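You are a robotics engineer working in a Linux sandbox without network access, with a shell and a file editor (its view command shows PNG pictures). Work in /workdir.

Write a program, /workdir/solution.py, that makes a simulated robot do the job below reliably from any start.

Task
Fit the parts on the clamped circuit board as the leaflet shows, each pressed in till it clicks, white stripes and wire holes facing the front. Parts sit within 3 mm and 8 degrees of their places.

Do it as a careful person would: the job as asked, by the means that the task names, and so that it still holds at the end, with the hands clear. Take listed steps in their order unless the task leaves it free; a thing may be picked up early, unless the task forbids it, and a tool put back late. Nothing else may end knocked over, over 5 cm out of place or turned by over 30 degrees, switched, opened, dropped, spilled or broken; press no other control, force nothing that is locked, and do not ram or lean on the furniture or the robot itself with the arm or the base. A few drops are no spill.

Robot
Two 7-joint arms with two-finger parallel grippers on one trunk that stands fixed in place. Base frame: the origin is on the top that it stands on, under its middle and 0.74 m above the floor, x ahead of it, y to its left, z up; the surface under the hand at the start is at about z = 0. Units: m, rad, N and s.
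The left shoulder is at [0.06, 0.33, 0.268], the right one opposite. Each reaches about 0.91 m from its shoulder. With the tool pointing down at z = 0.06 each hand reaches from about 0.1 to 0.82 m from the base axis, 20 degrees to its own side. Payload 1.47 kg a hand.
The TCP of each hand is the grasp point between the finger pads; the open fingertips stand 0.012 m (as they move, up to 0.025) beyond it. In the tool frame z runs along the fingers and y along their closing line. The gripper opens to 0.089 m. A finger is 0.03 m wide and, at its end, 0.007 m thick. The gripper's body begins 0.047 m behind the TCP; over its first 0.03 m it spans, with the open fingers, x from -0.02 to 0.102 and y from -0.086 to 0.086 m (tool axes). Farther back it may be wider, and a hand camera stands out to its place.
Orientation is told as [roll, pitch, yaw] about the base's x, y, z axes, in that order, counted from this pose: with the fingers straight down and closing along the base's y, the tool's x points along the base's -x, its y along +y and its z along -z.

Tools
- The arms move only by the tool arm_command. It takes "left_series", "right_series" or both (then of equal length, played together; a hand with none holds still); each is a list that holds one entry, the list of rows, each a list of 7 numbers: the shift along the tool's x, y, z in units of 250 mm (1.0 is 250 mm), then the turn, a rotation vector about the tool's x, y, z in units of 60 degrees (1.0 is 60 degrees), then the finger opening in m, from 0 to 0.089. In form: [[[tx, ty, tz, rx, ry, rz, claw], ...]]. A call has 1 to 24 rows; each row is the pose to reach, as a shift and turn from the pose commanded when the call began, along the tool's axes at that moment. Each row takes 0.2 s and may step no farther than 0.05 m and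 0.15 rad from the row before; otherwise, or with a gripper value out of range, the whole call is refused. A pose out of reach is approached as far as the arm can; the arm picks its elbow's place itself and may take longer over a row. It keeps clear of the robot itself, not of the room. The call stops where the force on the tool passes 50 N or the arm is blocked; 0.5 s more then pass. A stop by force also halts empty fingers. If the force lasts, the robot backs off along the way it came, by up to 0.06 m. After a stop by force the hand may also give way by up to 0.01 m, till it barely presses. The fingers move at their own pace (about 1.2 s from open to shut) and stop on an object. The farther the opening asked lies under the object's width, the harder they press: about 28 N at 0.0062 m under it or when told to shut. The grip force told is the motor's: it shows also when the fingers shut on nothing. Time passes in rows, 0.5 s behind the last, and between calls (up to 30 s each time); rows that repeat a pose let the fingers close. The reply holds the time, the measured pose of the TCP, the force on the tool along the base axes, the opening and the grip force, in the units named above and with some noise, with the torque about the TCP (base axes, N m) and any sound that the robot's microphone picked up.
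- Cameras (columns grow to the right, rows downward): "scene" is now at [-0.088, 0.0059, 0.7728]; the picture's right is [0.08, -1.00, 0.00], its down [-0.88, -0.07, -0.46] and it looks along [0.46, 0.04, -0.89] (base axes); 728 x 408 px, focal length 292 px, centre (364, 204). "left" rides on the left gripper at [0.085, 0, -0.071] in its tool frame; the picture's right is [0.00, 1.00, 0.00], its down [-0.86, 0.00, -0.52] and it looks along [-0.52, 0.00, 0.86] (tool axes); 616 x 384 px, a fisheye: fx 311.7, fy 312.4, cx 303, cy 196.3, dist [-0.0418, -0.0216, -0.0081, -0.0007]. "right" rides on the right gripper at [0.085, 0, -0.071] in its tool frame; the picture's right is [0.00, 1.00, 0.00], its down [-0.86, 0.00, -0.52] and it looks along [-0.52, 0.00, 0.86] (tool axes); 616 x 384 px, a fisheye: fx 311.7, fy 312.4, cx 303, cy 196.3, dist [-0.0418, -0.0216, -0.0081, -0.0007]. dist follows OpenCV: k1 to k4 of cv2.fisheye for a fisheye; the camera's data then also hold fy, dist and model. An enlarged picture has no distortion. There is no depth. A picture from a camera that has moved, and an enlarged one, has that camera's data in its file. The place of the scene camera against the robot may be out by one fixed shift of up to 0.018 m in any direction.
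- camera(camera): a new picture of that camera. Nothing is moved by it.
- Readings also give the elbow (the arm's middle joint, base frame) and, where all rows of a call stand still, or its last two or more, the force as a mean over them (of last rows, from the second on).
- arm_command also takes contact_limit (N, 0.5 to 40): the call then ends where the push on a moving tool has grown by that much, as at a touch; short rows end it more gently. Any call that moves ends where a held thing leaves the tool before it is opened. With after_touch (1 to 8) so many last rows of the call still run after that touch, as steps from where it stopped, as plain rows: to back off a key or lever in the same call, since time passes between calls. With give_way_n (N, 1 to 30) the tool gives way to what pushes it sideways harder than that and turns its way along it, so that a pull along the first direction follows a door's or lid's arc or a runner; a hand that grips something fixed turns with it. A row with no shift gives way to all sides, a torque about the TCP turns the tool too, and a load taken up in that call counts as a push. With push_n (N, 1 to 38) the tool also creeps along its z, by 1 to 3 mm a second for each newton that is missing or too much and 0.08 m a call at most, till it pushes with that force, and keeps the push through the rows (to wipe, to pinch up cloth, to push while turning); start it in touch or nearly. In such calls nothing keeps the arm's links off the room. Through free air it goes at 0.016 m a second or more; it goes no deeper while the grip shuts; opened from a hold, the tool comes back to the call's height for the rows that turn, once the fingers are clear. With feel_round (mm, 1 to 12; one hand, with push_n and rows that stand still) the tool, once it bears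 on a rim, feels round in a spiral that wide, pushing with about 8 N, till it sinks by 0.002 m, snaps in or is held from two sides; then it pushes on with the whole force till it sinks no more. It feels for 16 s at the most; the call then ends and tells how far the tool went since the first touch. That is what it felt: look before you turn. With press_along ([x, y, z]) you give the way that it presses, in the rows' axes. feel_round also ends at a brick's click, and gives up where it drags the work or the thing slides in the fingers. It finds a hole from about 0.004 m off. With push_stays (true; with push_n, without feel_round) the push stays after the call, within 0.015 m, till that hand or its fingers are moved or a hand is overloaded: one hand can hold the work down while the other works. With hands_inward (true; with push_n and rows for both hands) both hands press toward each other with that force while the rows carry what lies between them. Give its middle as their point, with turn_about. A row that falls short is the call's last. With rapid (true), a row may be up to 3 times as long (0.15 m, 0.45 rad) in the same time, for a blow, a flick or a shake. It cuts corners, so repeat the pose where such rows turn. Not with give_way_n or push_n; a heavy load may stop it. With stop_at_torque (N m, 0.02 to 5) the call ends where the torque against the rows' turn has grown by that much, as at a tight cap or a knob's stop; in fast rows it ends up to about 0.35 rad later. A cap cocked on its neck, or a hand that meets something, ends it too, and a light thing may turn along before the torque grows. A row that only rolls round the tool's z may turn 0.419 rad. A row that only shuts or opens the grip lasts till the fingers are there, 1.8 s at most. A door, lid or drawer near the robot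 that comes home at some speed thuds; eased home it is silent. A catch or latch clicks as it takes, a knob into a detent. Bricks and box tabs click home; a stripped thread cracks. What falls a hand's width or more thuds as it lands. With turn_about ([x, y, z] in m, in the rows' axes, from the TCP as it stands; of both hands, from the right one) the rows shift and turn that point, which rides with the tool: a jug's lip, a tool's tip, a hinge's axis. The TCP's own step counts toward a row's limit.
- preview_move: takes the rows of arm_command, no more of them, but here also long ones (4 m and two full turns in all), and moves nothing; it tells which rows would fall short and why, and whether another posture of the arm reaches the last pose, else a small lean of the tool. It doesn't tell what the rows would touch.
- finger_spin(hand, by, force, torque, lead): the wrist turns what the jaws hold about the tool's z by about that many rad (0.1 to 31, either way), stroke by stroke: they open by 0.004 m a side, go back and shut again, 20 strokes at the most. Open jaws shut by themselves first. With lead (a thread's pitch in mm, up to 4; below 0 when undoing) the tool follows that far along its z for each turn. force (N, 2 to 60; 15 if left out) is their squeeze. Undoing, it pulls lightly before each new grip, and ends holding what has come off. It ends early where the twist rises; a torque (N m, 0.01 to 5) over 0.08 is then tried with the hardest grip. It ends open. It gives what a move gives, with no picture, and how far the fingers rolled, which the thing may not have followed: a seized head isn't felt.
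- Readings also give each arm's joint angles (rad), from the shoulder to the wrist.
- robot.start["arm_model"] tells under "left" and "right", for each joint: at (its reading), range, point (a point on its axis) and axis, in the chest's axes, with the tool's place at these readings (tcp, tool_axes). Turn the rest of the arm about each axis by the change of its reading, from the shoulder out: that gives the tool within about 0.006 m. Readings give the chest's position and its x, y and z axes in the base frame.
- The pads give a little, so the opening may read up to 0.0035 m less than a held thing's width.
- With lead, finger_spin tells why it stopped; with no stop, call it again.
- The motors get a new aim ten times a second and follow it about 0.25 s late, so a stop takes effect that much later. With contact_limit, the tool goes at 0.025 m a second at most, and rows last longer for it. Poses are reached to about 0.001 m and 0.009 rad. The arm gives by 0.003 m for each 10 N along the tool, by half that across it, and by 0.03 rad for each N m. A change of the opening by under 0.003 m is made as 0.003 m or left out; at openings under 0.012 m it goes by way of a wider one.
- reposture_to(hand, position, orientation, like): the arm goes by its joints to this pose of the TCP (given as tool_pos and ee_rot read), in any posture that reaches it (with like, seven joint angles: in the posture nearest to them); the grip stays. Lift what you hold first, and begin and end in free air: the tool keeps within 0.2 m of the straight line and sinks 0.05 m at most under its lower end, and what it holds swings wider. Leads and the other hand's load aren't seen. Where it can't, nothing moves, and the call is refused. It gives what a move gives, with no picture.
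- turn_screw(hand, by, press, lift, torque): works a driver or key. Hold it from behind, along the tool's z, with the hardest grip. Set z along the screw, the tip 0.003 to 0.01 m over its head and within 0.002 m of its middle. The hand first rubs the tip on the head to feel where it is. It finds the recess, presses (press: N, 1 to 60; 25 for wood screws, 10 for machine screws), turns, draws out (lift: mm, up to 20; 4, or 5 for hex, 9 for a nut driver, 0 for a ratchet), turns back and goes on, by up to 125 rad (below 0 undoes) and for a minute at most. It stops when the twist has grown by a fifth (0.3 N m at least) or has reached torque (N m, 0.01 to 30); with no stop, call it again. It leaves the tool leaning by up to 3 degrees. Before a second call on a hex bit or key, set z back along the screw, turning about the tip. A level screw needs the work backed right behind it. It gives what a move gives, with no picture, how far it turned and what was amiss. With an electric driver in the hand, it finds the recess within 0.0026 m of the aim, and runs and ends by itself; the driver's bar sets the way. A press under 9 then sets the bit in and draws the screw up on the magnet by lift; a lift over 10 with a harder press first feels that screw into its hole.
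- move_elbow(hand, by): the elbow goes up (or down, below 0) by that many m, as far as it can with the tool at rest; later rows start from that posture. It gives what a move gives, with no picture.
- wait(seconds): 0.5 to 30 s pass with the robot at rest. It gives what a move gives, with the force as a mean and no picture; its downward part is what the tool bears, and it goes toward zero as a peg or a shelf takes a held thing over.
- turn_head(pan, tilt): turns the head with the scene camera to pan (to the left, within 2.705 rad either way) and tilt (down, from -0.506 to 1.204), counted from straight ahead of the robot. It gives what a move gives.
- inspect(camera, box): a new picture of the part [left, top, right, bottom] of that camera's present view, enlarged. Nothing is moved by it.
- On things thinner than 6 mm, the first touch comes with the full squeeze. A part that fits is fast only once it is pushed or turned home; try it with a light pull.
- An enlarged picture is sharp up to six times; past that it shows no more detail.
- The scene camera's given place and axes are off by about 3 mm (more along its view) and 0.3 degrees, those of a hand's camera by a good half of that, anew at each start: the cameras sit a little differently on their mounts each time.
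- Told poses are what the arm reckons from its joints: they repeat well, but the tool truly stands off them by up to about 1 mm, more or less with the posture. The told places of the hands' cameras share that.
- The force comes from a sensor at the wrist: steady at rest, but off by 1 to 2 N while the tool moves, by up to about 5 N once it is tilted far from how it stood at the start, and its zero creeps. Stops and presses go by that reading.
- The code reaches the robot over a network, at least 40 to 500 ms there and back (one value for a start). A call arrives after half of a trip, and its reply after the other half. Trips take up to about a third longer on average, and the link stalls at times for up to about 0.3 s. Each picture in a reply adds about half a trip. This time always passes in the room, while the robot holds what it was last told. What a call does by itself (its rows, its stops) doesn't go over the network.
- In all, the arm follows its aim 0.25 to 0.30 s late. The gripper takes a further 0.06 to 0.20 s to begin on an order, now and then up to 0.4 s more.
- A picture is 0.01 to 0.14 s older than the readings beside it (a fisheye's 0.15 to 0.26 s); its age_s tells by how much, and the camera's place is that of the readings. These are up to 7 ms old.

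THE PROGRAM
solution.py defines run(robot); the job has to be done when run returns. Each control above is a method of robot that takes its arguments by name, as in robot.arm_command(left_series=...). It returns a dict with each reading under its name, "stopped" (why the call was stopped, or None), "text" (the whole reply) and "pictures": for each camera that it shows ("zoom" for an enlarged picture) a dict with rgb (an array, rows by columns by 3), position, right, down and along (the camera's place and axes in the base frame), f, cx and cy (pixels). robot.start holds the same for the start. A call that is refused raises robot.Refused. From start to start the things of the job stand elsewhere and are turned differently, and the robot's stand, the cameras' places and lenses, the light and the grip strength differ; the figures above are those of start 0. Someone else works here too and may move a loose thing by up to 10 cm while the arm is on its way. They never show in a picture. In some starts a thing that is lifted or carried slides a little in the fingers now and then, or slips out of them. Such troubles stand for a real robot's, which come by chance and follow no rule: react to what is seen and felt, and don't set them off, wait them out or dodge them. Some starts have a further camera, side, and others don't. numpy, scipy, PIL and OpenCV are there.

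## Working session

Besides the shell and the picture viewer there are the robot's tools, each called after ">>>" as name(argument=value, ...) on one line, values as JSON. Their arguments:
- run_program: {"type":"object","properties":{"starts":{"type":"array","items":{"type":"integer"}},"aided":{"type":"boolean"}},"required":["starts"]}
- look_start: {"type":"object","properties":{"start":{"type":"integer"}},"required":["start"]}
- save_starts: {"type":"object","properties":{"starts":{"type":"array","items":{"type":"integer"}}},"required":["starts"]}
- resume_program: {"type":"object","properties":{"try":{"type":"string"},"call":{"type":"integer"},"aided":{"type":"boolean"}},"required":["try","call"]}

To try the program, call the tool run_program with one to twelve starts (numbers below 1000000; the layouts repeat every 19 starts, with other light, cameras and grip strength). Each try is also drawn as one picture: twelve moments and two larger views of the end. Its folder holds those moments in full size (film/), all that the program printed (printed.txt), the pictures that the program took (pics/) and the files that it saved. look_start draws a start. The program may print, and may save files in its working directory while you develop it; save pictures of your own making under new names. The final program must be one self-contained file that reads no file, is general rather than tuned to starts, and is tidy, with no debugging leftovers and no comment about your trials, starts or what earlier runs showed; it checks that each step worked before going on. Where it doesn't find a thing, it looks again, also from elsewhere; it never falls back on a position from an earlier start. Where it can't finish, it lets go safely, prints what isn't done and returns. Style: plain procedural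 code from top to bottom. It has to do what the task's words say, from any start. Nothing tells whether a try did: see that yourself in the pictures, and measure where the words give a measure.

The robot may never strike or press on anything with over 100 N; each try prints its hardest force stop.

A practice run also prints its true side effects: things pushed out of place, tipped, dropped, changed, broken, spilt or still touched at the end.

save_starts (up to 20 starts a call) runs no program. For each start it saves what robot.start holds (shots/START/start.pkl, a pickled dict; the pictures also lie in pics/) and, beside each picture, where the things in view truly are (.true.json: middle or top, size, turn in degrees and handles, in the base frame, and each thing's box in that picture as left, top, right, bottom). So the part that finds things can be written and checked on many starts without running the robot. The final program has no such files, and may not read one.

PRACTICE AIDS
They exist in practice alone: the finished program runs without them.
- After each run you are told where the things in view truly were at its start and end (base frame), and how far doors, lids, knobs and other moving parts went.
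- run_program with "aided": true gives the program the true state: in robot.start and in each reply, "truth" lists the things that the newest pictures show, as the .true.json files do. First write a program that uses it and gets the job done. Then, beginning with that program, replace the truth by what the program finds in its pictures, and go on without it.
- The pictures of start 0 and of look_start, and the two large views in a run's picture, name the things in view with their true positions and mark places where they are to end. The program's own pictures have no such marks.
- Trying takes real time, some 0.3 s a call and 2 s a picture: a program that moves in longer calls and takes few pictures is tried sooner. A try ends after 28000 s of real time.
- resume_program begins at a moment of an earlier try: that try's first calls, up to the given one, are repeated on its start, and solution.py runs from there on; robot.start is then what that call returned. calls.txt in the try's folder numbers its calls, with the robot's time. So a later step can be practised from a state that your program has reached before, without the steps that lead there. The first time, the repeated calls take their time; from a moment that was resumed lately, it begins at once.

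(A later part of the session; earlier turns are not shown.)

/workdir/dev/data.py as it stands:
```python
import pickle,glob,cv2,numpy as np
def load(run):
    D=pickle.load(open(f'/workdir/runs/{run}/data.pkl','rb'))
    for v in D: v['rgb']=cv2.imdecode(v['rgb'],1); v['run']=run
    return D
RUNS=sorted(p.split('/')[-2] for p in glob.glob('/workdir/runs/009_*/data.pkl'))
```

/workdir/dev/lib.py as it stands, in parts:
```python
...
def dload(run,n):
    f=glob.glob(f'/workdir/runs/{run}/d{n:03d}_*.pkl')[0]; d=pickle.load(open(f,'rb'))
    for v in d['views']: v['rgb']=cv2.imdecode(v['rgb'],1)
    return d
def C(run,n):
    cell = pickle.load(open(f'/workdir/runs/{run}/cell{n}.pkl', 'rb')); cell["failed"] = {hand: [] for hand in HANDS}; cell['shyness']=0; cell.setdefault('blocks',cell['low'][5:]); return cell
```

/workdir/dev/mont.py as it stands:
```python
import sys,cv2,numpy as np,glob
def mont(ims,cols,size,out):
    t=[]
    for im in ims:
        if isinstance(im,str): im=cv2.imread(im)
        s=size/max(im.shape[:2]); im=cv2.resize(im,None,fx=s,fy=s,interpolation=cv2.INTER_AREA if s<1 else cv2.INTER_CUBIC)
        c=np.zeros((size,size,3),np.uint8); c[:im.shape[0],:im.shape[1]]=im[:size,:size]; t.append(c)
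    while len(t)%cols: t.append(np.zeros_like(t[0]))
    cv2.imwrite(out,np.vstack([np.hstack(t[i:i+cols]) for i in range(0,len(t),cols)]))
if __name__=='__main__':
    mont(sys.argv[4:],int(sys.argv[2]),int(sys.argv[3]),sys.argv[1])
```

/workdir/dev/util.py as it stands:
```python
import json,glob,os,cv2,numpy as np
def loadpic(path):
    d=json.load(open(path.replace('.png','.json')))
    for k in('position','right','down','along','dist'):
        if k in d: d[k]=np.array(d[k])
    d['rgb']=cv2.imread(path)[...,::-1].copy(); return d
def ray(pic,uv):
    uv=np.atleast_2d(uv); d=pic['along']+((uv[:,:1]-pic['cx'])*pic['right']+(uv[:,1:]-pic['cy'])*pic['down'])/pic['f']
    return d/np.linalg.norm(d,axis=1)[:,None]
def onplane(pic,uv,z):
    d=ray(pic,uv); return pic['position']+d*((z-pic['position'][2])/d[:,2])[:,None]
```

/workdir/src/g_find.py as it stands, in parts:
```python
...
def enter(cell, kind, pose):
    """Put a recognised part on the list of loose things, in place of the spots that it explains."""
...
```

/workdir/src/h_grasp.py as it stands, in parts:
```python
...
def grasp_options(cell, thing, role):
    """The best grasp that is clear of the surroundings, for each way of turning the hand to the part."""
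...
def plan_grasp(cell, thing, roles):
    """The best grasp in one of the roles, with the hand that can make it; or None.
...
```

```bash
cd /workdir; cat src/f_survey.py; cat dev/lib.py; cat dev/dbg.py | head -70
```

```text
# ---------------------------------------------------------------- surveying the table

TABLE = box((np.zeros(3), np.eye(3)), (-2000, -2000, -100), (2000, 2000, 0))
FIXTURE = [((-149, -70, 0), (149, 70, 9)), ((-115, -59, 0), (115, 59, 24)), ((-130, -49, 0), (130, 49, 24)),
           ((-130, -26, 0), (-111, 26, 28)), ((111, -26, 0), (130, 26, 28))]
BLOCK = (-100, -75, 0), (100, 75, 12)
CARTON = (-75, -110, 0), (75, 110, 120)
BIN = (-85, -60, 0), (85, 60, 75)
LEAFLET_LEAN = turn([0, 0.47, 0])
MAP_PITCH = 2.0
MAP_POSE = np.array([0.37, 0.0, 0.012]), np.eye(3)
MAP_HALF = np.array([380, 760])
LOOKOUTS = [(0.2, 0.55, 0.0), (0.45, 0.42, 0.0), (0.3, 0.1, np.pi)]


def standing(x, y, yaw=0.0):
    return np.array([x, y, 0.0]), turn(UP * yaw)


def fit_outline(maps, corners, guesses):
    """The pose on the table at which a convex shape covers the most weight in (view, weights) pairs."""
    def gain(spot):
        total = 0.0
        for view, weights in maps:
            mask = np.zeros(weights.shape, np.uint8)
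            pixels = np.clip(project(view, place(standing(*spot), corners)), -1e4, 1e4)
            cv2.fillConvexPoly(mask, cv2.convexHull(np.round(16 * pixels).astype(np.int32)), 1, shift=4)
            total += weights[mask > 0].sum()
        return total

    best, spot = max((gain(guess), guess) for guess in guesses)
    for step in (0.016, 0.008, 0.004, 0.002, 0.001):
        moves = step * np.vstack([np.diag([1, 1, 6]), -np.diag([1, 1, 6])])
        while (trial := max((gain(spot + move), tuple(spot + move)) for move in moves))[0] > best:
            best, spot = trial
    return standing(*spot), best


def grid_of(xs, ys, step=0.04):
    return list(itertools.product(np.arange(*xs, step), np.arange(*ys, step), [0.0]))


def find_furniture(view):
    """The board's rough pose, and boxes for the leaflet, the carton and the bin, from the scene camera."""
    seen = colours(view)
    (middle, _), _ = fit_outline([(view, seen["green"] - 0.3)], corners_of((-58, -115, 24), (58, 115, 24)),
                                 grid_of((0.15, 0.55), (-0.4, 0.4)))
    behind = middle[0] + 0.1, middle[0] + 0.45
    nearness = np.linspace(0, 1, len(seen["mat"]))[:, None]
    white = seen["plain"] * ramp(seen["light"], 0.1, 0.4)
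    leaflet, _ = fit_outline([(view, (white - 1.5 * seen["mat"]) * nearness)],
                             corners_of((0, -210, 0), (0, 210, 297)) @ LEAFLET_LEAN.T, grid_of(behind, (-0.4, 0.4)))
    boxes = [box((leaflet[0], leaflet[1] @ LEAFLET_LEAN), (-12, -216, -15), (130, 216, 302))]
    for colour, (low, high) in (("brown", CARTON), ("red", BIN)):
        pose, gain = fit_outline([(view, seen[colour] - 0.15 - 0.5 * seen["mat"])], corners_of(low, high),
                                 grid_of(behind, (-0.8, 0.8)))
        if gain > 100:
            boxes.append(box(pose, np.subtract(low, 6), np.add(high, 6)))
    return (middle + UP * BOARD_TOP, turn(-UP * np.pi / 2)), boxes


def fixture_boxes(board):
    return [box(shifted(board, -UP * board[0][2]), low, high) for low, high in FIXTURE]


def fitted_boxes(cell):
    return [part["box"] for part in cell["fitted"]]


def floor_under(cell, point):
    """Height of the table, the fixture or the block under a point."""
    column = point * (1, 1, 0) + np.outer(np.arange(25) * MM, UP)
    return column[box_distance(column, [TABLE] + cell["low"]) < 0.5 * MM, 2].max()


def find_blocks(views, board):
    """Boxes for the two pink kitting blocks, one on each side of the board."""
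    maps = [(view, view["colours"]["pink"] - view["colours"]["mat"]) for view in views]
    boxes = []
    for side in (1, -1):
        x, y = board[0][0], board[0][1] + 0.3 * side
        near = [(view, weights) for view, weights in maps if in_picture(view, project(view, [x, y, 0]), -100)]
        pose, gain = fit_outline(near, corners_of(*BLOCK), grid_of((x - 0.1, x + 0.11), (y - 0.1, y + 0.11), 0.05))
        if gain > 1000:
            boxes.append(box(pose, *BLOCK))
    return boxes


def robot_balls(cell):
    """Rows of (x, y, z, radius) that cover the whole robot as it stands."""
    arms = [body_balls(cell, hand, joints_of(cell, hand)) for hand in HANDS]
    return np.vstack([np.column_stack([middles[0], radii]) for middles, radii in arms] + [trunk_balls(cell)])


def map_points():
    x, y = np.meshgrid(*(np.arange(-half, half + 1, MAP_PITCH) for half in MAP_HALF))
    return place(MAP_POSE, np.stack([x, y, 0 * x], -1) * MM)


def table_map(cell, view):
    """Layers over the map of the table: how well this view shows each place, and what it shows there."""
    points = map_points()
    pixels = project(view, points)
    ahead, below = (points - view["at"]) @ view["axes"][:, 2], (points - view["at"]) @ view["axes"][:, 1]
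    clear = in_picture(view, pixels) & (ahead > 0) & (below < 0.5 * ahead)
    rays = unit(points[clear] - view["at"])
    leaflet, *containers = cell["tall"]
    free = ~meets_boxes(view["at"], points[clear], [leaflet] + grown(containers, 0.012) + grown(fitted_boxes(cell), 0.004))
    free &= ~meets_balls(view["at"], points[clear], view["robot"])
    fixture = np.zeros_like(clear)
    fixture[clear] = meets_boxes(view["at"], points[clear], grown(fixture_boxes(cell["board"]), 0.003))
    weight = np.zeros(clear.shape, np.float32)
    weight[clear] = free * rays[:, 2] ** 16
    seen = {name: sample(layer.astype(np.float32), pixels) for name, layer in view["colours"].items()}
    vivid = np.maximum(seen["orange"] + seen["yellow"], seen["blue"])
    odd = np.where(fixture, vivid, np.maximum(1 - seen["mat"] - seen["rosy"], vivid))
    layers = [1 + 0 * odd, odd, seen["mat"], seen["orange"], seen["yellow"], seen["blue"], seen["light"]]
    return np.array(layers) * weight


def fixture_changes(cell, view):
    """Over the map of the table: where the scene camera shows something on the fixture that was not there at first."""
    points = map_points() + 0.018 * UP
    first, pixels = cell["bare fixture"], project(view, points)
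    near = box_distance(points * (1, 1, 0), fixture_boxes(cell["board"])[:1]) < 0.015
    near[near] = ~meets_boxes(view["at"], points[near], grown(fitted_boxes(cell), 0.005))
    change = sample(shades(view, 1.5), pixels) - sample(shades(first, 1.5), project(first, points))
    return near * ramp(np.linalg.norm(change - np.median(change[near], 0), axis=2), 0.15, 0.35)


def find_spots(cell, views, changes):
    """The places where something lies on the table, each with a box round it and its looks."""
    weight, *layers = sum(table_map(cell, view) for view in views)
    odd, mat, *looks = np.array(layers) / (weight + 1e-4)
    table = np.zeros(odd.shape, np.uint8)
    patches = cv2.morphologyEx((mat > 0.6).astype(np.uint8), cv2.MORPH_OPEN, np.ones((15, 15), np.uint8))
    cv2.fillConvexPoly(table, cv2.convexHull(cv2.findNonZero(patches)), 1)
    for hand in HANDS:
        table[np.linalg.norm((map_points() - cell["arm"][hand]["points"][0])[..., :2], axis=2) < 0.078] = 0
    odd = np.maximum(odd * cv2.erode(table, np.ones((7, 7), np.uint8)), changes)
    solid = cv2.morphologyEx((odd > 0.55).astype(np.uint8), cv2.MORPH_OPEN, np.ones((3, 3), np.uint8))
    heat = cv2.GaussianBlur(odd * solid, (0, 0), 3.5)
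    rows, columns = np.nonzero(solid)
    cells = np.column_stack([columns, rows]) * MAP_PITCH - MAP_HALF
    heat, spots = heat[rows, columns], []
    while len(heat) and heat.max() > 0.15:
        away = np.linalg.norm(cells - cells[heat.argmax()], axis=1)
        own = (away < 24) & (heat > 0)
        middle, sides, angle = cv2.minAreaRect(cells[own].astype(np.float32))
        pose = standing(*(MAP_POSE[0][:2] + np.array(middle) * MM), np.radians(angle))
        half, floor = np.array(sides) / 2 + 1, floor_under(cell, pose[0])
        spots.append({"point": pose[0] + UP * (floor + 0.012), "kind": None, "strength": heat.max(), "tried": set(),
                      "box": box(pose, (*-half, 0), (*half, floor / MM + min(36, min(sides) + 10))),
                      "looks": [np.sqrt(own.sum()) * MAP_PITCH] + [layer[rows[own], columns[own]].mean() for layer in looks]})
        heat[away < 27] = 0
    debug("map", odd, weight, spots)
    return spots


def look_round(cell):
    """Pictures of the whole table from both hands; each round takes them from other places."""
    turns = cell["rounds"]
    cell["rounds"] += 1
    aside = 0.05 * min(turns, 1) * np.array([np.cos(2.4 * turns), np.sin(2.4 * turns), 0])
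    views = []
    for hand in HANDS:
        set_fingers(cell, hand, OPEN)
        for x, y, heading in LOOKOUTS:
            point = np.array([x, y * SIDE[hand], 0]) + aside
            if any(go_to(cell, hand, [aim_pose(point, heading + change, 0.35, 0.42)]) for change in (0, 0.6, -0.6, 1.2, -1.2)):
                views.append(dict(look(cell, hand, point, 0.4), robot=robot_balls(cell)))
    return views


def view_scene(cell):
    """With both arms parked: the scene camera's picture, and an enlarged one of the fixture. Renews the furniture."""
    for hand in HANDS:
        park(cell, hand)
    rest(cell)
    picture = cell["robot"].camera(camera="scene")["pictures"]["scene"]
    whole = as_view(picture, picture["position"] + cell["scene error"], None)
    board, cell["tall"] = find_furniture(whole)
    return board, as_view(enlarged(cell, "scene", project(whole, board[0]), 0.21 * whole["f"]), whole["at"], None)


def survey(cell, views, changes):
    """Renew the places of the blocks and of the loose things; a thing that has stayed in its place stays known."""
    for view in views:
        view["colours"] = colours(view)
    cell["blocks"] = find_blocks(views, cell["board"])
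    cell["low"] = fixture_boxes(cell["board"]) + cell["blocks"]
    earlier, cell["loose"] = cell["loose"], []
    for spot in find_spots(cell, views, changes):
        same = [thing for thing in earlier if np.linalg.norm((thing["point"] - spot["point"])[:2]) < 0.014]
        if not same:
            cell["loose"].append(dict(spot, fresh=bool(earlier)))
        elif same[0]["kind"] is None:
            cell["loose"].append(dict(spot, tried=same[0]["tried"]))
        elif not any(thing is same[0] for thing in cell["loose"]):
            cell["loose"].append(same[0])


def survey_again(cell):
    fixture = view_scene(cell)[1]
    survey(cell, look_round(cell), fixture_changes(cell, fixture))
    cell["stale"] = False


def measure_board(cell):
    """The board's pose from its solder rings, or None."""
    for heading, hand in itertools.product((np.pi, 2.2, -2.2), HANDS[::-1]):
        if go_to(cell, hand, [aim_pose(cell["board"][0], heading, 0.2, 0.24)]):
            view, board = look(cell, hand, cell["board"][0], 0.13), cell["board"]
            for reach, yaws in ((40, np.radians(np.arange(-6, 6.1, 0.5))), (3, (0,))):
                board, count = fit_board(view, board, *find_rings(view, board, HOLES, reach, yaws), (0, 0, 0.3, 0))
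            debug("board", board[0], count)
            if count >= 12:
                return board
    return None


def learn_cell(cell):
    """Find the furniture, the board and the loose things, and calibrate the cameras; False without a board."""
    note(cell, cell["robot"].turn_head(pan=0.0, tilt=1.1))
    cell["board"], fixture = view_scene(cell)
    views = look_round(cell)
    for hand in HANDS:
        own = [view for view in views if view["camera"] == hand]
        if own:
            cell["mat"][hand], cell["mount"][hand] = np.median([view["mat"] for view in own], 0), find_mount(own)
        for view in own:
            view.update(at=place(view["tool"], cell["mount"][hand]), mat=mat_tone(view["rgb"], cell["mat"][hand]))
    board = measure_board(cell)
    if board is None:
        return False
    error = (board[0] - cell["board"][0]) * (1, 1, 0)
    cell["tall"] = [(middle + error, axes, half) for middle, axes, half in cell["tall"]]
    cell["board"], cell["scene error"], cell["bare fixture"] = board, error, dict(fixture, at=fixture["at"] + error)
    survey(cell, views, 0)
    debug("cell", {h: ((m - CAMERA_AT) / MM).round(1) for h, m in cell["mount"].items()}, error / MM, [(m - a[:, 0] * (h[0] - .012)) for m, a, h in cell["tall"][:1]])
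    return True
import sys,time,pickle,glob
sys.path.insert(0,'/workdir/dev')
for _f in sorted(glob.glob('/workdir/src/[a-y]*.py')): exec(compile(open(_f).read(),_f,'exec'))
from data import *
from mont import mont
np.set_printoptions(precision=3,suppress=True,linewidth=200)
def debug(*a,**k): pass
def kind_of(t): return t['name'].replace('power ','')
def overlay(v,model,pose,crop=None,zoom=1,text=None,col=(0,255,0)):
    im=np.clip((v['rgb'][...,::-1]/255.)**0.8*255,0,255).astype(np.uint8)
    im=cv2.resize(im,None,fx=zoom,fy=zoom,interpolation=cv2.INTER_CUBIC)
    p,d,w=visible_edges(model,place(invert(pose),v['at']))
    for q in project(v,place(pose,p)): cv2.circle(im,tuple((((q+.5)*zoom-.5)*16).astype(int).tolist()),16,col,-1,cv2.LINE_AA,4)
    if crop:
        c=project(v,place(pose,model['middle']))*zoom; h=int(crop*MM*v['f']/np.linalg.norm(pose[0]-v['at'])*zoom)
        im=cv2.getRectSubPix(im,(2*h,2*h),(float(round(c[0])),float(round(c[1]))))
    if text: cv2.putText(im,text,(4,int(im.shape[0]*.09)),0,im.shape[0]/400,(0,255,255),max(1,im.shape[0]//200))
    return im
def groups(runs=None):
    G={}
    for r in runs or RUNS:
        for v in load(r):
            if v['tag']=='part': G.setdefault((r,v['truth']['name'],tuple(v['truth']['centre'])),[]).append(v)
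    return list(G.values())
from util import loadpic
def picview(path):
    p=loadpic(path); v=as_view({'mount':{'x':np.zeros(3)}},'x',p); v['path']=path; return v
def dload(run,n):
    f=glob.glob(f'/workdir/runs/{run}/d{n:03d}_*.pkl')[0]; d=pickle.load(open(f,'rb'))
    for v in d['views']: v['rgb']=cv2.imdecode(v['rgb'],1)
    return d
def C(run,n):
    cell = pickle.load(open(f'/workdir/runs/{run}/cell{n}.pkl', 'rb')); cell["failed"] = {hand: [] for hand in HANDS}; cell['shyness']=0; cell.setdefault('blocks',cell['low'][5:]); return cell


import os, time
np.set_printoptions(precision=3, suppress=True, linewidth=250)
_N = [0]
def _ov(v, model, pose, text, start=None):
    im = np.clip((v['rgb'][..., ::-1] / 255.) ** 0.8 * 255, 0, 255).astype(np.uint8)
    for ps, col in ((start, (0, 0, 255)), (pose, (0, 255, 0))):
        if ps is None: continue
        p, d, w = visible_edges(model, place(invert(ps), v['at']))
        for q in project(v, place(ps, p))[::2]: cv2.circle(im, tuple((q * 16).astype(int).tolist()), 14, col, -1, cv2.LINE_AA, 4)
    cv2.putText(im, text, (4, 30), 0, 0.9, (0, 255, 255), 2)
    return im
def _save(tag, ims, views, **k):
    _N[0] += 1
    cv2.imwrite(f'd{_N[0]:03d}_{tag}.jpg', np.hstack(ims))
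    import pickle
    pickle.dump(dict(k, views=[{a: (cv2.imencode('.png', b)[1] if a == 'rgb' else b) for a, b in v.items() if isinstance(a, str) and a not in ('paints', 'colours')} for v in views]), open(f'd{_N[0]:03d}_{tag}.pkl', 'wb'))
    return f'd{_N[0]:03d}'
def debug(tag, *a):
    if tag == 'swing' and not a[-1]: return
    if tag == 'map':
        odd, wt, spots = a; _N[0] += 1
        im = (np.dstack([odd, odd, np.maximum(odd, (wt < 1e-3) * .4)]).clip(0, 1) * 255).astype(np.uint8)
        cv2.imwrite(f'd{_N[0]:03d}_map.jpg', np.ascontiguousarray(im.transpose(1, 0, 2)[::-1, ::-1]))
        a = [f'd{_N[0]:03d}'] + [f"\n    {s['point'][:2]} {s['strength']:.2f} {np.array(s['looks']).round(2)}" for s in spots]
    elif tag == '=====':
        import pickle
        index, cell = a
        pickle.dump({k: v for k, v in cell.items() if k != 'robot'}, open(f'cell{index}.pkl', 'wb'))
        a = [index, PLACES[index][0], 't', cell['reading']['time_s'], 'wall', round(time.time() - cell['robot'].t0)]
        if index >= STOP_AT: raise _Abort('stop at part')
    elif tag == 'examine':
        wanted, middle, (score, pose, kind), views = a
        n = _save('examine', [_ov(v, MODELS[kind or wanted], pose, f'{kind} {score:.0f}') for v in views], views, wanted=wanted, point=middle, kind=kind, pose=pose) if views else 'NOVIEW'
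        a = [n, wanted, middle, '->', kind, round(max(score, -99))] + ([place(pose, MODELS[kind]['middle']), 'tilt', round(np.degrees(np.arccos(pose[1][2, 2])))] if kind else [])
    elif tag in ('last look', 'in hand', 'standing'):
        model, start, pose, score, v = a; kind = [k for k in MODELS if MODELS[k] is model][0]
        n = _save(tag.replace(' ', ''), [_ov(v, model, pose, f'{tag} {np.round(score)}', start)], [v], kind=kind, start=start, pose=pose)
        R = v['tool'][1] if tag == 'in hand' else np.eye(3)
        a = [n, v['camera'], np.round(score), ((place(pose, model['middle']) - place(start, model['middle'])) @ R / MM).round(1), np.degrees(turn_between(start[1], pose[1]) @ R).round(1)]
    with open('log.txt', 'a') as f: print(_CALL[0], tag, *a, file=f)
```

```bash
cd /workdir/dev; export OMP_NUM_THREADS=1 OPENBLAS_NUM_THREADS=1; grep -A25 '393 map' ../runs/046_start105/log.txt | cut -c1-150 | head -30; cat > t5.py <<'E'
from lib import *
cell=C('046_start105',5); d=dload('046_start105',30)
th=enter(cell,d['kind'],d['pose'])
print(d['pose'], cell['blocks'], cell['board'][0])
for role in ('top','foot','anyhow'):
    o=grasp_options(cell,th,role); print(role,len(o))
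    for x in sorted(o,key=lambda x:-x['merit'])[:5]: print('  ',round(x['merit'],2),x['tips'],x['tool'][1][:,2],x['tool'][1][:,1],round(x['width'],4))
print(plan_grasp(cell,th,('top','foot')), plan_grasp(cell,th,('anyhow',)))
for o in cell['loose']:
    if np.linalg.norm(o['point']-th['point'])<0.1: print(o['kind'],o['point'],o['box'][2])
E
python t5.py
```

```text
393 map d029 
    [0.414 0.509] 0.98 [36.33  0.    0.    0.    0.4 ] 
    [ 0.348 -0.401] 0.98 [37.31  0.    0.44  0.   -0.12] 
    [0.472 0.142] 0.91 [30.59  0.    0.    0.   -0.35] 
    [0.192 0.199] 0.85 [28.91  0.    0.    0.   -0.5 ] 
    [0.325 0.393] 0.85 [27.42  0.54  0.06  0.   -0.37] 
    [ 0.315 -0.144] 0.77 [23.24  0.    0.    0.85 -0.3 ] 
    [ 0.65  -0.182] 0.57 [16.97  0.    0.    0.    0.37] 
    [0.368 0.096] 0.27 [11.49  0.    0.    0.   -0.16] 
    [0.743 0.23 ] 0.17 [ 6.93  0.    0.    0.   -0.46]
399 fits {'output capacitor': 65}
399 examine d030 output capacitor [ 0.315 -0.144  0.012] -> output capacitor 66 [ 0.314 -0.141  0.007] tilt 90
399 plan output capacitor None
406 examine d031 output capacitor [0.368 0.096 0.036] -> None -99
412 examine d032 output capacitor [0.33  0.186 0.017] -> None -99
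418 examine d033 output capacitor [ 0.331 -0.088  0.017] -> None -99
443 map d034 
    [ 0.346 -0.399] 0.98 [37.74  0.    0.48  0.   -0.24] 
    [0.414 0.507] 0.98 [35.89  0.    0.    0.    0.33] 
    [0.472 0.143] 0.90 [30.79  0.    0.    0.   -0.24] 
    [0.193 0.2  ] 0.84 [28.21  0.    0.    0.   -0.56] 
    [0.326 0.393] 0.80 [26.61  0.5   0.06  0.   -0.34] 
    [ 0.65  -0.177] 0.77 [23.41  0.    0.    0.    0.33] 
    [ 0.315 -0.143] 0.75 [22.54  0.    0.    0.78 -0.24] 
    [0.569 0.533] 0.31 [14.28  0.87  0.    0.   -0.  ] 
    [0.368 0.097] 0.26 [10.95  0.    0.    0.   -0.15]
(array([ 0.306, -0.136,  0.007]), array([[ 0.538,  0.119,  0.834],
       [ 0.816,  0.173, -0.551],
       [-0.21 ,  0.978, -0.004]])) [(array([0.352, 0.301, 0.006]), array([[ 0.998, -0.066,  0.   ],
       [ 0.066,  0.998,  0.   ],
       [ 0.   ,  0.   ,  1.   ]]), array([0.1  , 0.075, 0.006])), (array([ 0.32 , -0.23 ,  0.006]), array([[ 1.   , -0.006,  0.   ],
       [ 0.006,  1.   ,  0.   ],
       [ 0.   ,  0.   ,  1.   ]]), array([0.1  , 0.075, 0.006]))] [0.33  0.049 0.023]
top 0
foot 0
anyhow 0
None None
output capacitor [ 0.314 -0.141  0.007] [0.008 0.008 0.016]
```

```bash
cd /workdir; cat dev/guard.py; sed -n '364,372p' runs/046_start105/calls.txt | cut -c1-200; awk '$1>=215 && $1<=556' runs/046_start101/log.txt | grep -E 'plan|LOST|examine|put down' | cut -c1-250 | sed 's/np.float64//g' | head -50
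```

```text
class _Abort(BaseException):
    pass
class _Proxy:
    def __init__(self, robot, limit):
        self.r, self.start, self.Refused, self.n, self.t0, self.limit = robot, robot.start, robot.Refused, 0, time.time(), limit
    def __getattr__(self, name):
        def call(**k):
            if time.time() - self.t0 > self.limit: raise _Abort('wall time')
            self.n += 1; _CALL[0] = self.n
            try: r = getattr(self.r, name)(**k)
            except self.Refused as e:
                with open('trace.txt', 'a') as f: print(self.n, name, 'REFUSED', e, file=f)
                raise
            hands = [h for h in HANDS if k.get('hand') == h or h + '_series' in k] or HANDS
            s = f"{self.n} w{time.time() - self.t0:.0f} t{r.get('time_s')} {name} "
            for a, b in k.items():
                if a.endswith('_series'): s += f"{a[0]}{len(b[0])}x{(np.array(b[0][-1]) * ([250] * 3 + [60] * 3 + [1000])).round(1).tolist()} "
                elif a not in ('position', 'orientation', 'like', 'box', 'hand'): s += f'{a}={b} '
            for h in hands:
                if h + '_tool_pos' in r:
                    s += f"| {h[0]} p{(np.array(r[h + '_tool_pos']) * 1000).round(1).tolist()} F{r[h + '_contact_force']} w{r[h + '_width'] * 1000:.1f} g{r[h + '_grasp_force']} "
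            if r.get('stopped'): s += 'STOP ' + r['stopped'][:110]
            if r.get('heard'): s += f" HEARD {r['heard']}"
            with open('trace.txt', 'a') as f: print(s, file=f)
            return r
        return call
_CALL = [0]
_run = run
def run(robot):
    try:
        if RESUME and robot.start['time_s'] > 1:
            import pickle
            cell = pickle.load(open(RESUME, 'rb')); cell['robot'] = _Proxy(robot, WALL_LIMIT); cell.setdefault('blocks', cell['low'][5:]); note(cell, robot.start); print(fit_parts(cell))
        else: _run(_Proxy(robot, WALL_LIMIT))
    except _Abort as e: print('ABORTED', e)
364 638.6 s arm_command
365 639.9 s wait
366 640.1 s inspect
367 643.3 s reposture_to
368 646.4 s reposture_to
369 647.6 s wait
370 647.8 s camera
371 648.3 s inspect
372 650.6 s arm_command
225 examine d017 film capacitor [ 0.449 -0.399  0.012] -> film capacitor 95 [ 0.45  -0.399  0.006] tilt 89
225 plan film capacitor {'merit': (2.3399870291800537), 'tips': array([ 0.465, -0.403,  0.002]), 'width': (0.026000000000000006), 'opening': (0.04000000000000001), 'role': 'foot', 'hand': 'right'}
255 LOST left film capacitor [0.354 0.092 0.126]
290 examine d022 film capacitor [0.337 0.082 0.036] -> film capacitor 101 [0.334 0.084 0.029] tilt 90
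290 plan film capacitor {'merit': (1.2759199921577484), 'tips': array([0.334, 0.083, 0.032]), 'width': (0.026000000000000006), 'opening': (0.04000000000000001), 'role': 'anyhow', 'hand': 'left'}
302 put down left [0.18  0.068 0.034]
311 examine d024 film capacitor [0.18  0.08  0.012] -> film capacitor 98 [0.181 0.079 0.005] tilt 90
311 plan film capacitor {'merit': (2.152082256564833), 'tips': array([0.181, 0.094, 0.001]), 'width': (0.026000000000000006), 'opening': (0.04000000000000001), 'role': 'foot', 'hand': 'right'}
343 LOST left film capacitor [0.355 0.093 0.125]
376 examine d029 film capacitor [0.477 0.002 0.012] -> film capacitor 60 [0.479 0.002 0.013] tilt 180
376 plan film capacitor {'merit': (2.0359976050600133), 'tips': array([0.479, 0.002, 0.002]), 'width': (0.012000000000000007), 'opening': (0.02600000000000001), 'role': 'anyhow', 'hand': 'right'}
387 put down right [0.48  0.27  0.029]
398 examine d031 film capacitor [0.48  0.28  0.012] -> film capacitor 55 [0.48  0.293 0.012] tilt 180
398 plan film capacitor {'merit': (2.1073100436148007), 'tips': array([0.48 , 0.293, 0.002]), 'width': (0.012000000000000007), 'opening': (0.02600000000000001), 'role': 'anyhow', 'hand': 'left'}
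410 put down left [0.551 0.3   0.029]
419 examine d033 film capacitor [0.54  0.3   0.012] -> film capacitor 59 [0.527 0.3   0.012] tilt 180
419 plan film capacitor {'merit': (2.1159526579466705), 'tips': array([0.527, 0.3  , 0.002]), 'width': (0.012000000000000007), 'opening': (0.02600000000000001), 'role': 'anyhow', 'hand': 'left'}
430 put down left [0.447 0.473 0.029]
439 examine d035 film capacitor [0.44  0.48  0.012] -> film capacitor 50 [0.431 0.488 0.013] tilt 179
439 plan film capacitor {'merit': (2.058350255610727), 'tips': array([0.431, 0.489, 0.003]), 'width': (0.012000000000000007), 'opening': (0.02600000000000001), 'role': 'anyhow', 'hand': 'left'}
451 put down left [0.408 0.532 0.029]
460 examine d037 film capacitor [0.4   0.54  0.012] -> film capacitor 49 [0.39  0.548 0.012] tilt 179
460 plan film capacitor {'merit': (2.0384455618343935), 'tips': array([0.39 , 0.548, 0.002]), 'width': (0.012000000000000007), 'opening': (0.02600000000000001), 'role': 'anyhow', 'hand': 'left'}
471 put down left [0.348 0.508 0.029]
480 examine d039 film capacitor [0.34  0.5   0.012] -> film capacitor 47 [0.331 0.491 0.012] tilt 180
480 plan film capacitor {'merit': (2.058809514858892), 'tips': array([0.331, 0.491, 0.002]), 'width': (0.026000000000000006), 'opening': (0.04000000000000001), 'role': 'anyhow', 'hand': 'left'}
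491 put down left [0.328 0.552 0.029]
500 examine d041 film capacitor [0.32  0.56  0.012] -> film capacitor 96 [0.326 0.554 0.005] tilt 90
500 plan film capacitor {'merit': (2.225544623999799), 'tips': array([0.337, 0.544, 0.002]), 'width': (0.026000000000000006), 'opening': (0.04000000000000001), 'role': 'foot', 'hand': 'left'}
```

```bash
cd /workdir; cat dev/strip.py; python dev/strip.py 046_start101 330 29 30 31 33; grep -n -E '^(37[6-9]|38[0-9]) ' runs/046_start101/trace.txt | cut -c1-230
```

```text
import sys,cv2,glob,numpy as np
run,h=sys.argv[1],int(sys.argv[2]); ims=[]
for n in sys.argv[3:]:
    f=glob.glob(f'/workdir/runs/{run}/d{int(n):03d}_*.jpg')[0]; im=cv2.imread(f); im=cv2.resize(im,(im.shape[1]*h//im.shape[0],h),interpolation=cv2.INTER_AREA)
    cv2.putText(im,n,(4,h-6),0,.6,(255,255,255),2); ims.append(im)
rows,cur=[],[]
for im in ims:
    if sum(i.shape[1] for i in cur)+im.shape[1]>1500 and cur: rows.append(cur); cur=[]
    cur.append(im)
rows.append(cur); rows=[np.hstack(r) for r in rows]; W=max(r.shape[1] for r in rows)
cv2.imwrite('/workdir/pics/m.png',np.vstack([np.pad(r,((0,0),(0,W-r.shape[1]),(0,0))) for r in rows]))
376:376 w453 tNone inspect camera=right 
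377:377 w458 t589.9 arm_command r1x[0.0, 0.0, 0.0, 0.0, 0.0, 0.0, 26.0] | r p[496.8, -41.2, 103.1] F[-0.1, 0.2, 0.6] w25.5 g0.2 
378:378 w459 t592.1 reposture_to | r p[478.7, 3.4, 71.2] F[0.0, -0.2, 0.6] w25.5 g0.1 
379:379 w459 t593.2 wait seconds=0.5 | l p[100.0, 661.3, 218.0] F[0.0, 0.5, -0.1] w88.7 g0.1 | r p[478.9, 3.3, 71.2] F[0.1, -0.3, 0.6] w25.5 g0.0 
380:380 w460 tNone inspect camera=right 
381:381 w461 t594.5 arm_command r1x[-1.0, -0.5, 9.8, 0.1, 0.1, 0.0, 26.0] | r p[479.8, 2.1, 62.0] F[0.0, -0.2, 0.5] w25.5 g0.1 
382:382 w462 t596.7 arm_command r8x[0.3, -0.3, 35.6, -0.2, -0.2, 0.0, 26.0] contact_limit=5 | r p[479.7, 1.8, 26.1] F[0.2, -0.2, 1.2] w25.5 g0.1 
383:383 w463 t598.2 arm_command r1x[0.0, 0.0, 0.0, 0.0, 0.0, 0.0, 0.0] | r p[479.7, 1.8, 26.1] F[0.3, 0.2, 0.7] w12.0 g24.8 
384:384 w464 t599.9 arm_command r5x[-0.4, 0.0, -60.0, 0.0, 0.0, 0.0, 0.0] | r p[479.4, 1.9, 86.8] F[0.0, -0.2, 0.2] w12.0 g25.6 
385:385 w466 t602.4 reposture_to | r p[480.3, 271.0, 79.3] F[-0.1, -0.2, 0.4] w12.0 g24.6 
386:386 w467 t603.4 arm_command r1x[-28.2, -0.4, 26.2, -0.0, -0.3, 0.2, 0.0] | r p[480.0, 269.6, 39.8] F[-0.3, -0.2, 0.1] w12.0 g24.8 
387:387 w468 t605.4 arm_command r5x[-9.4, 0.0, 10.3, -0.2, 0.3, 0.2, 0.0] contact_limit=4 | r p[480.5, 270.7, 29.3] F[-0.6, 0.3, 1.1] w12.0 g24.7 STOP stopped in row 5 (right hand): the force on the tool changed by as much as was 
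388:388 w469 t606.6 arm_command r1x[0.0, 0.0, 0.0, 0.0, 0.0, 0.0, 26.0] | r p[479.6, 270.1, 29.2] F[0.1, -0.1, 0.9] w26.0 g0.8 
389:389 w470 t607.9 arm_command r3x[-0.0, 0.0, -45.0, 0.0, 0.0, 0.0, 26.0] | r p[479.2, 238.0, 60.5] F[0.0, -0.1, 0.3] w26.0 g0.1 
```

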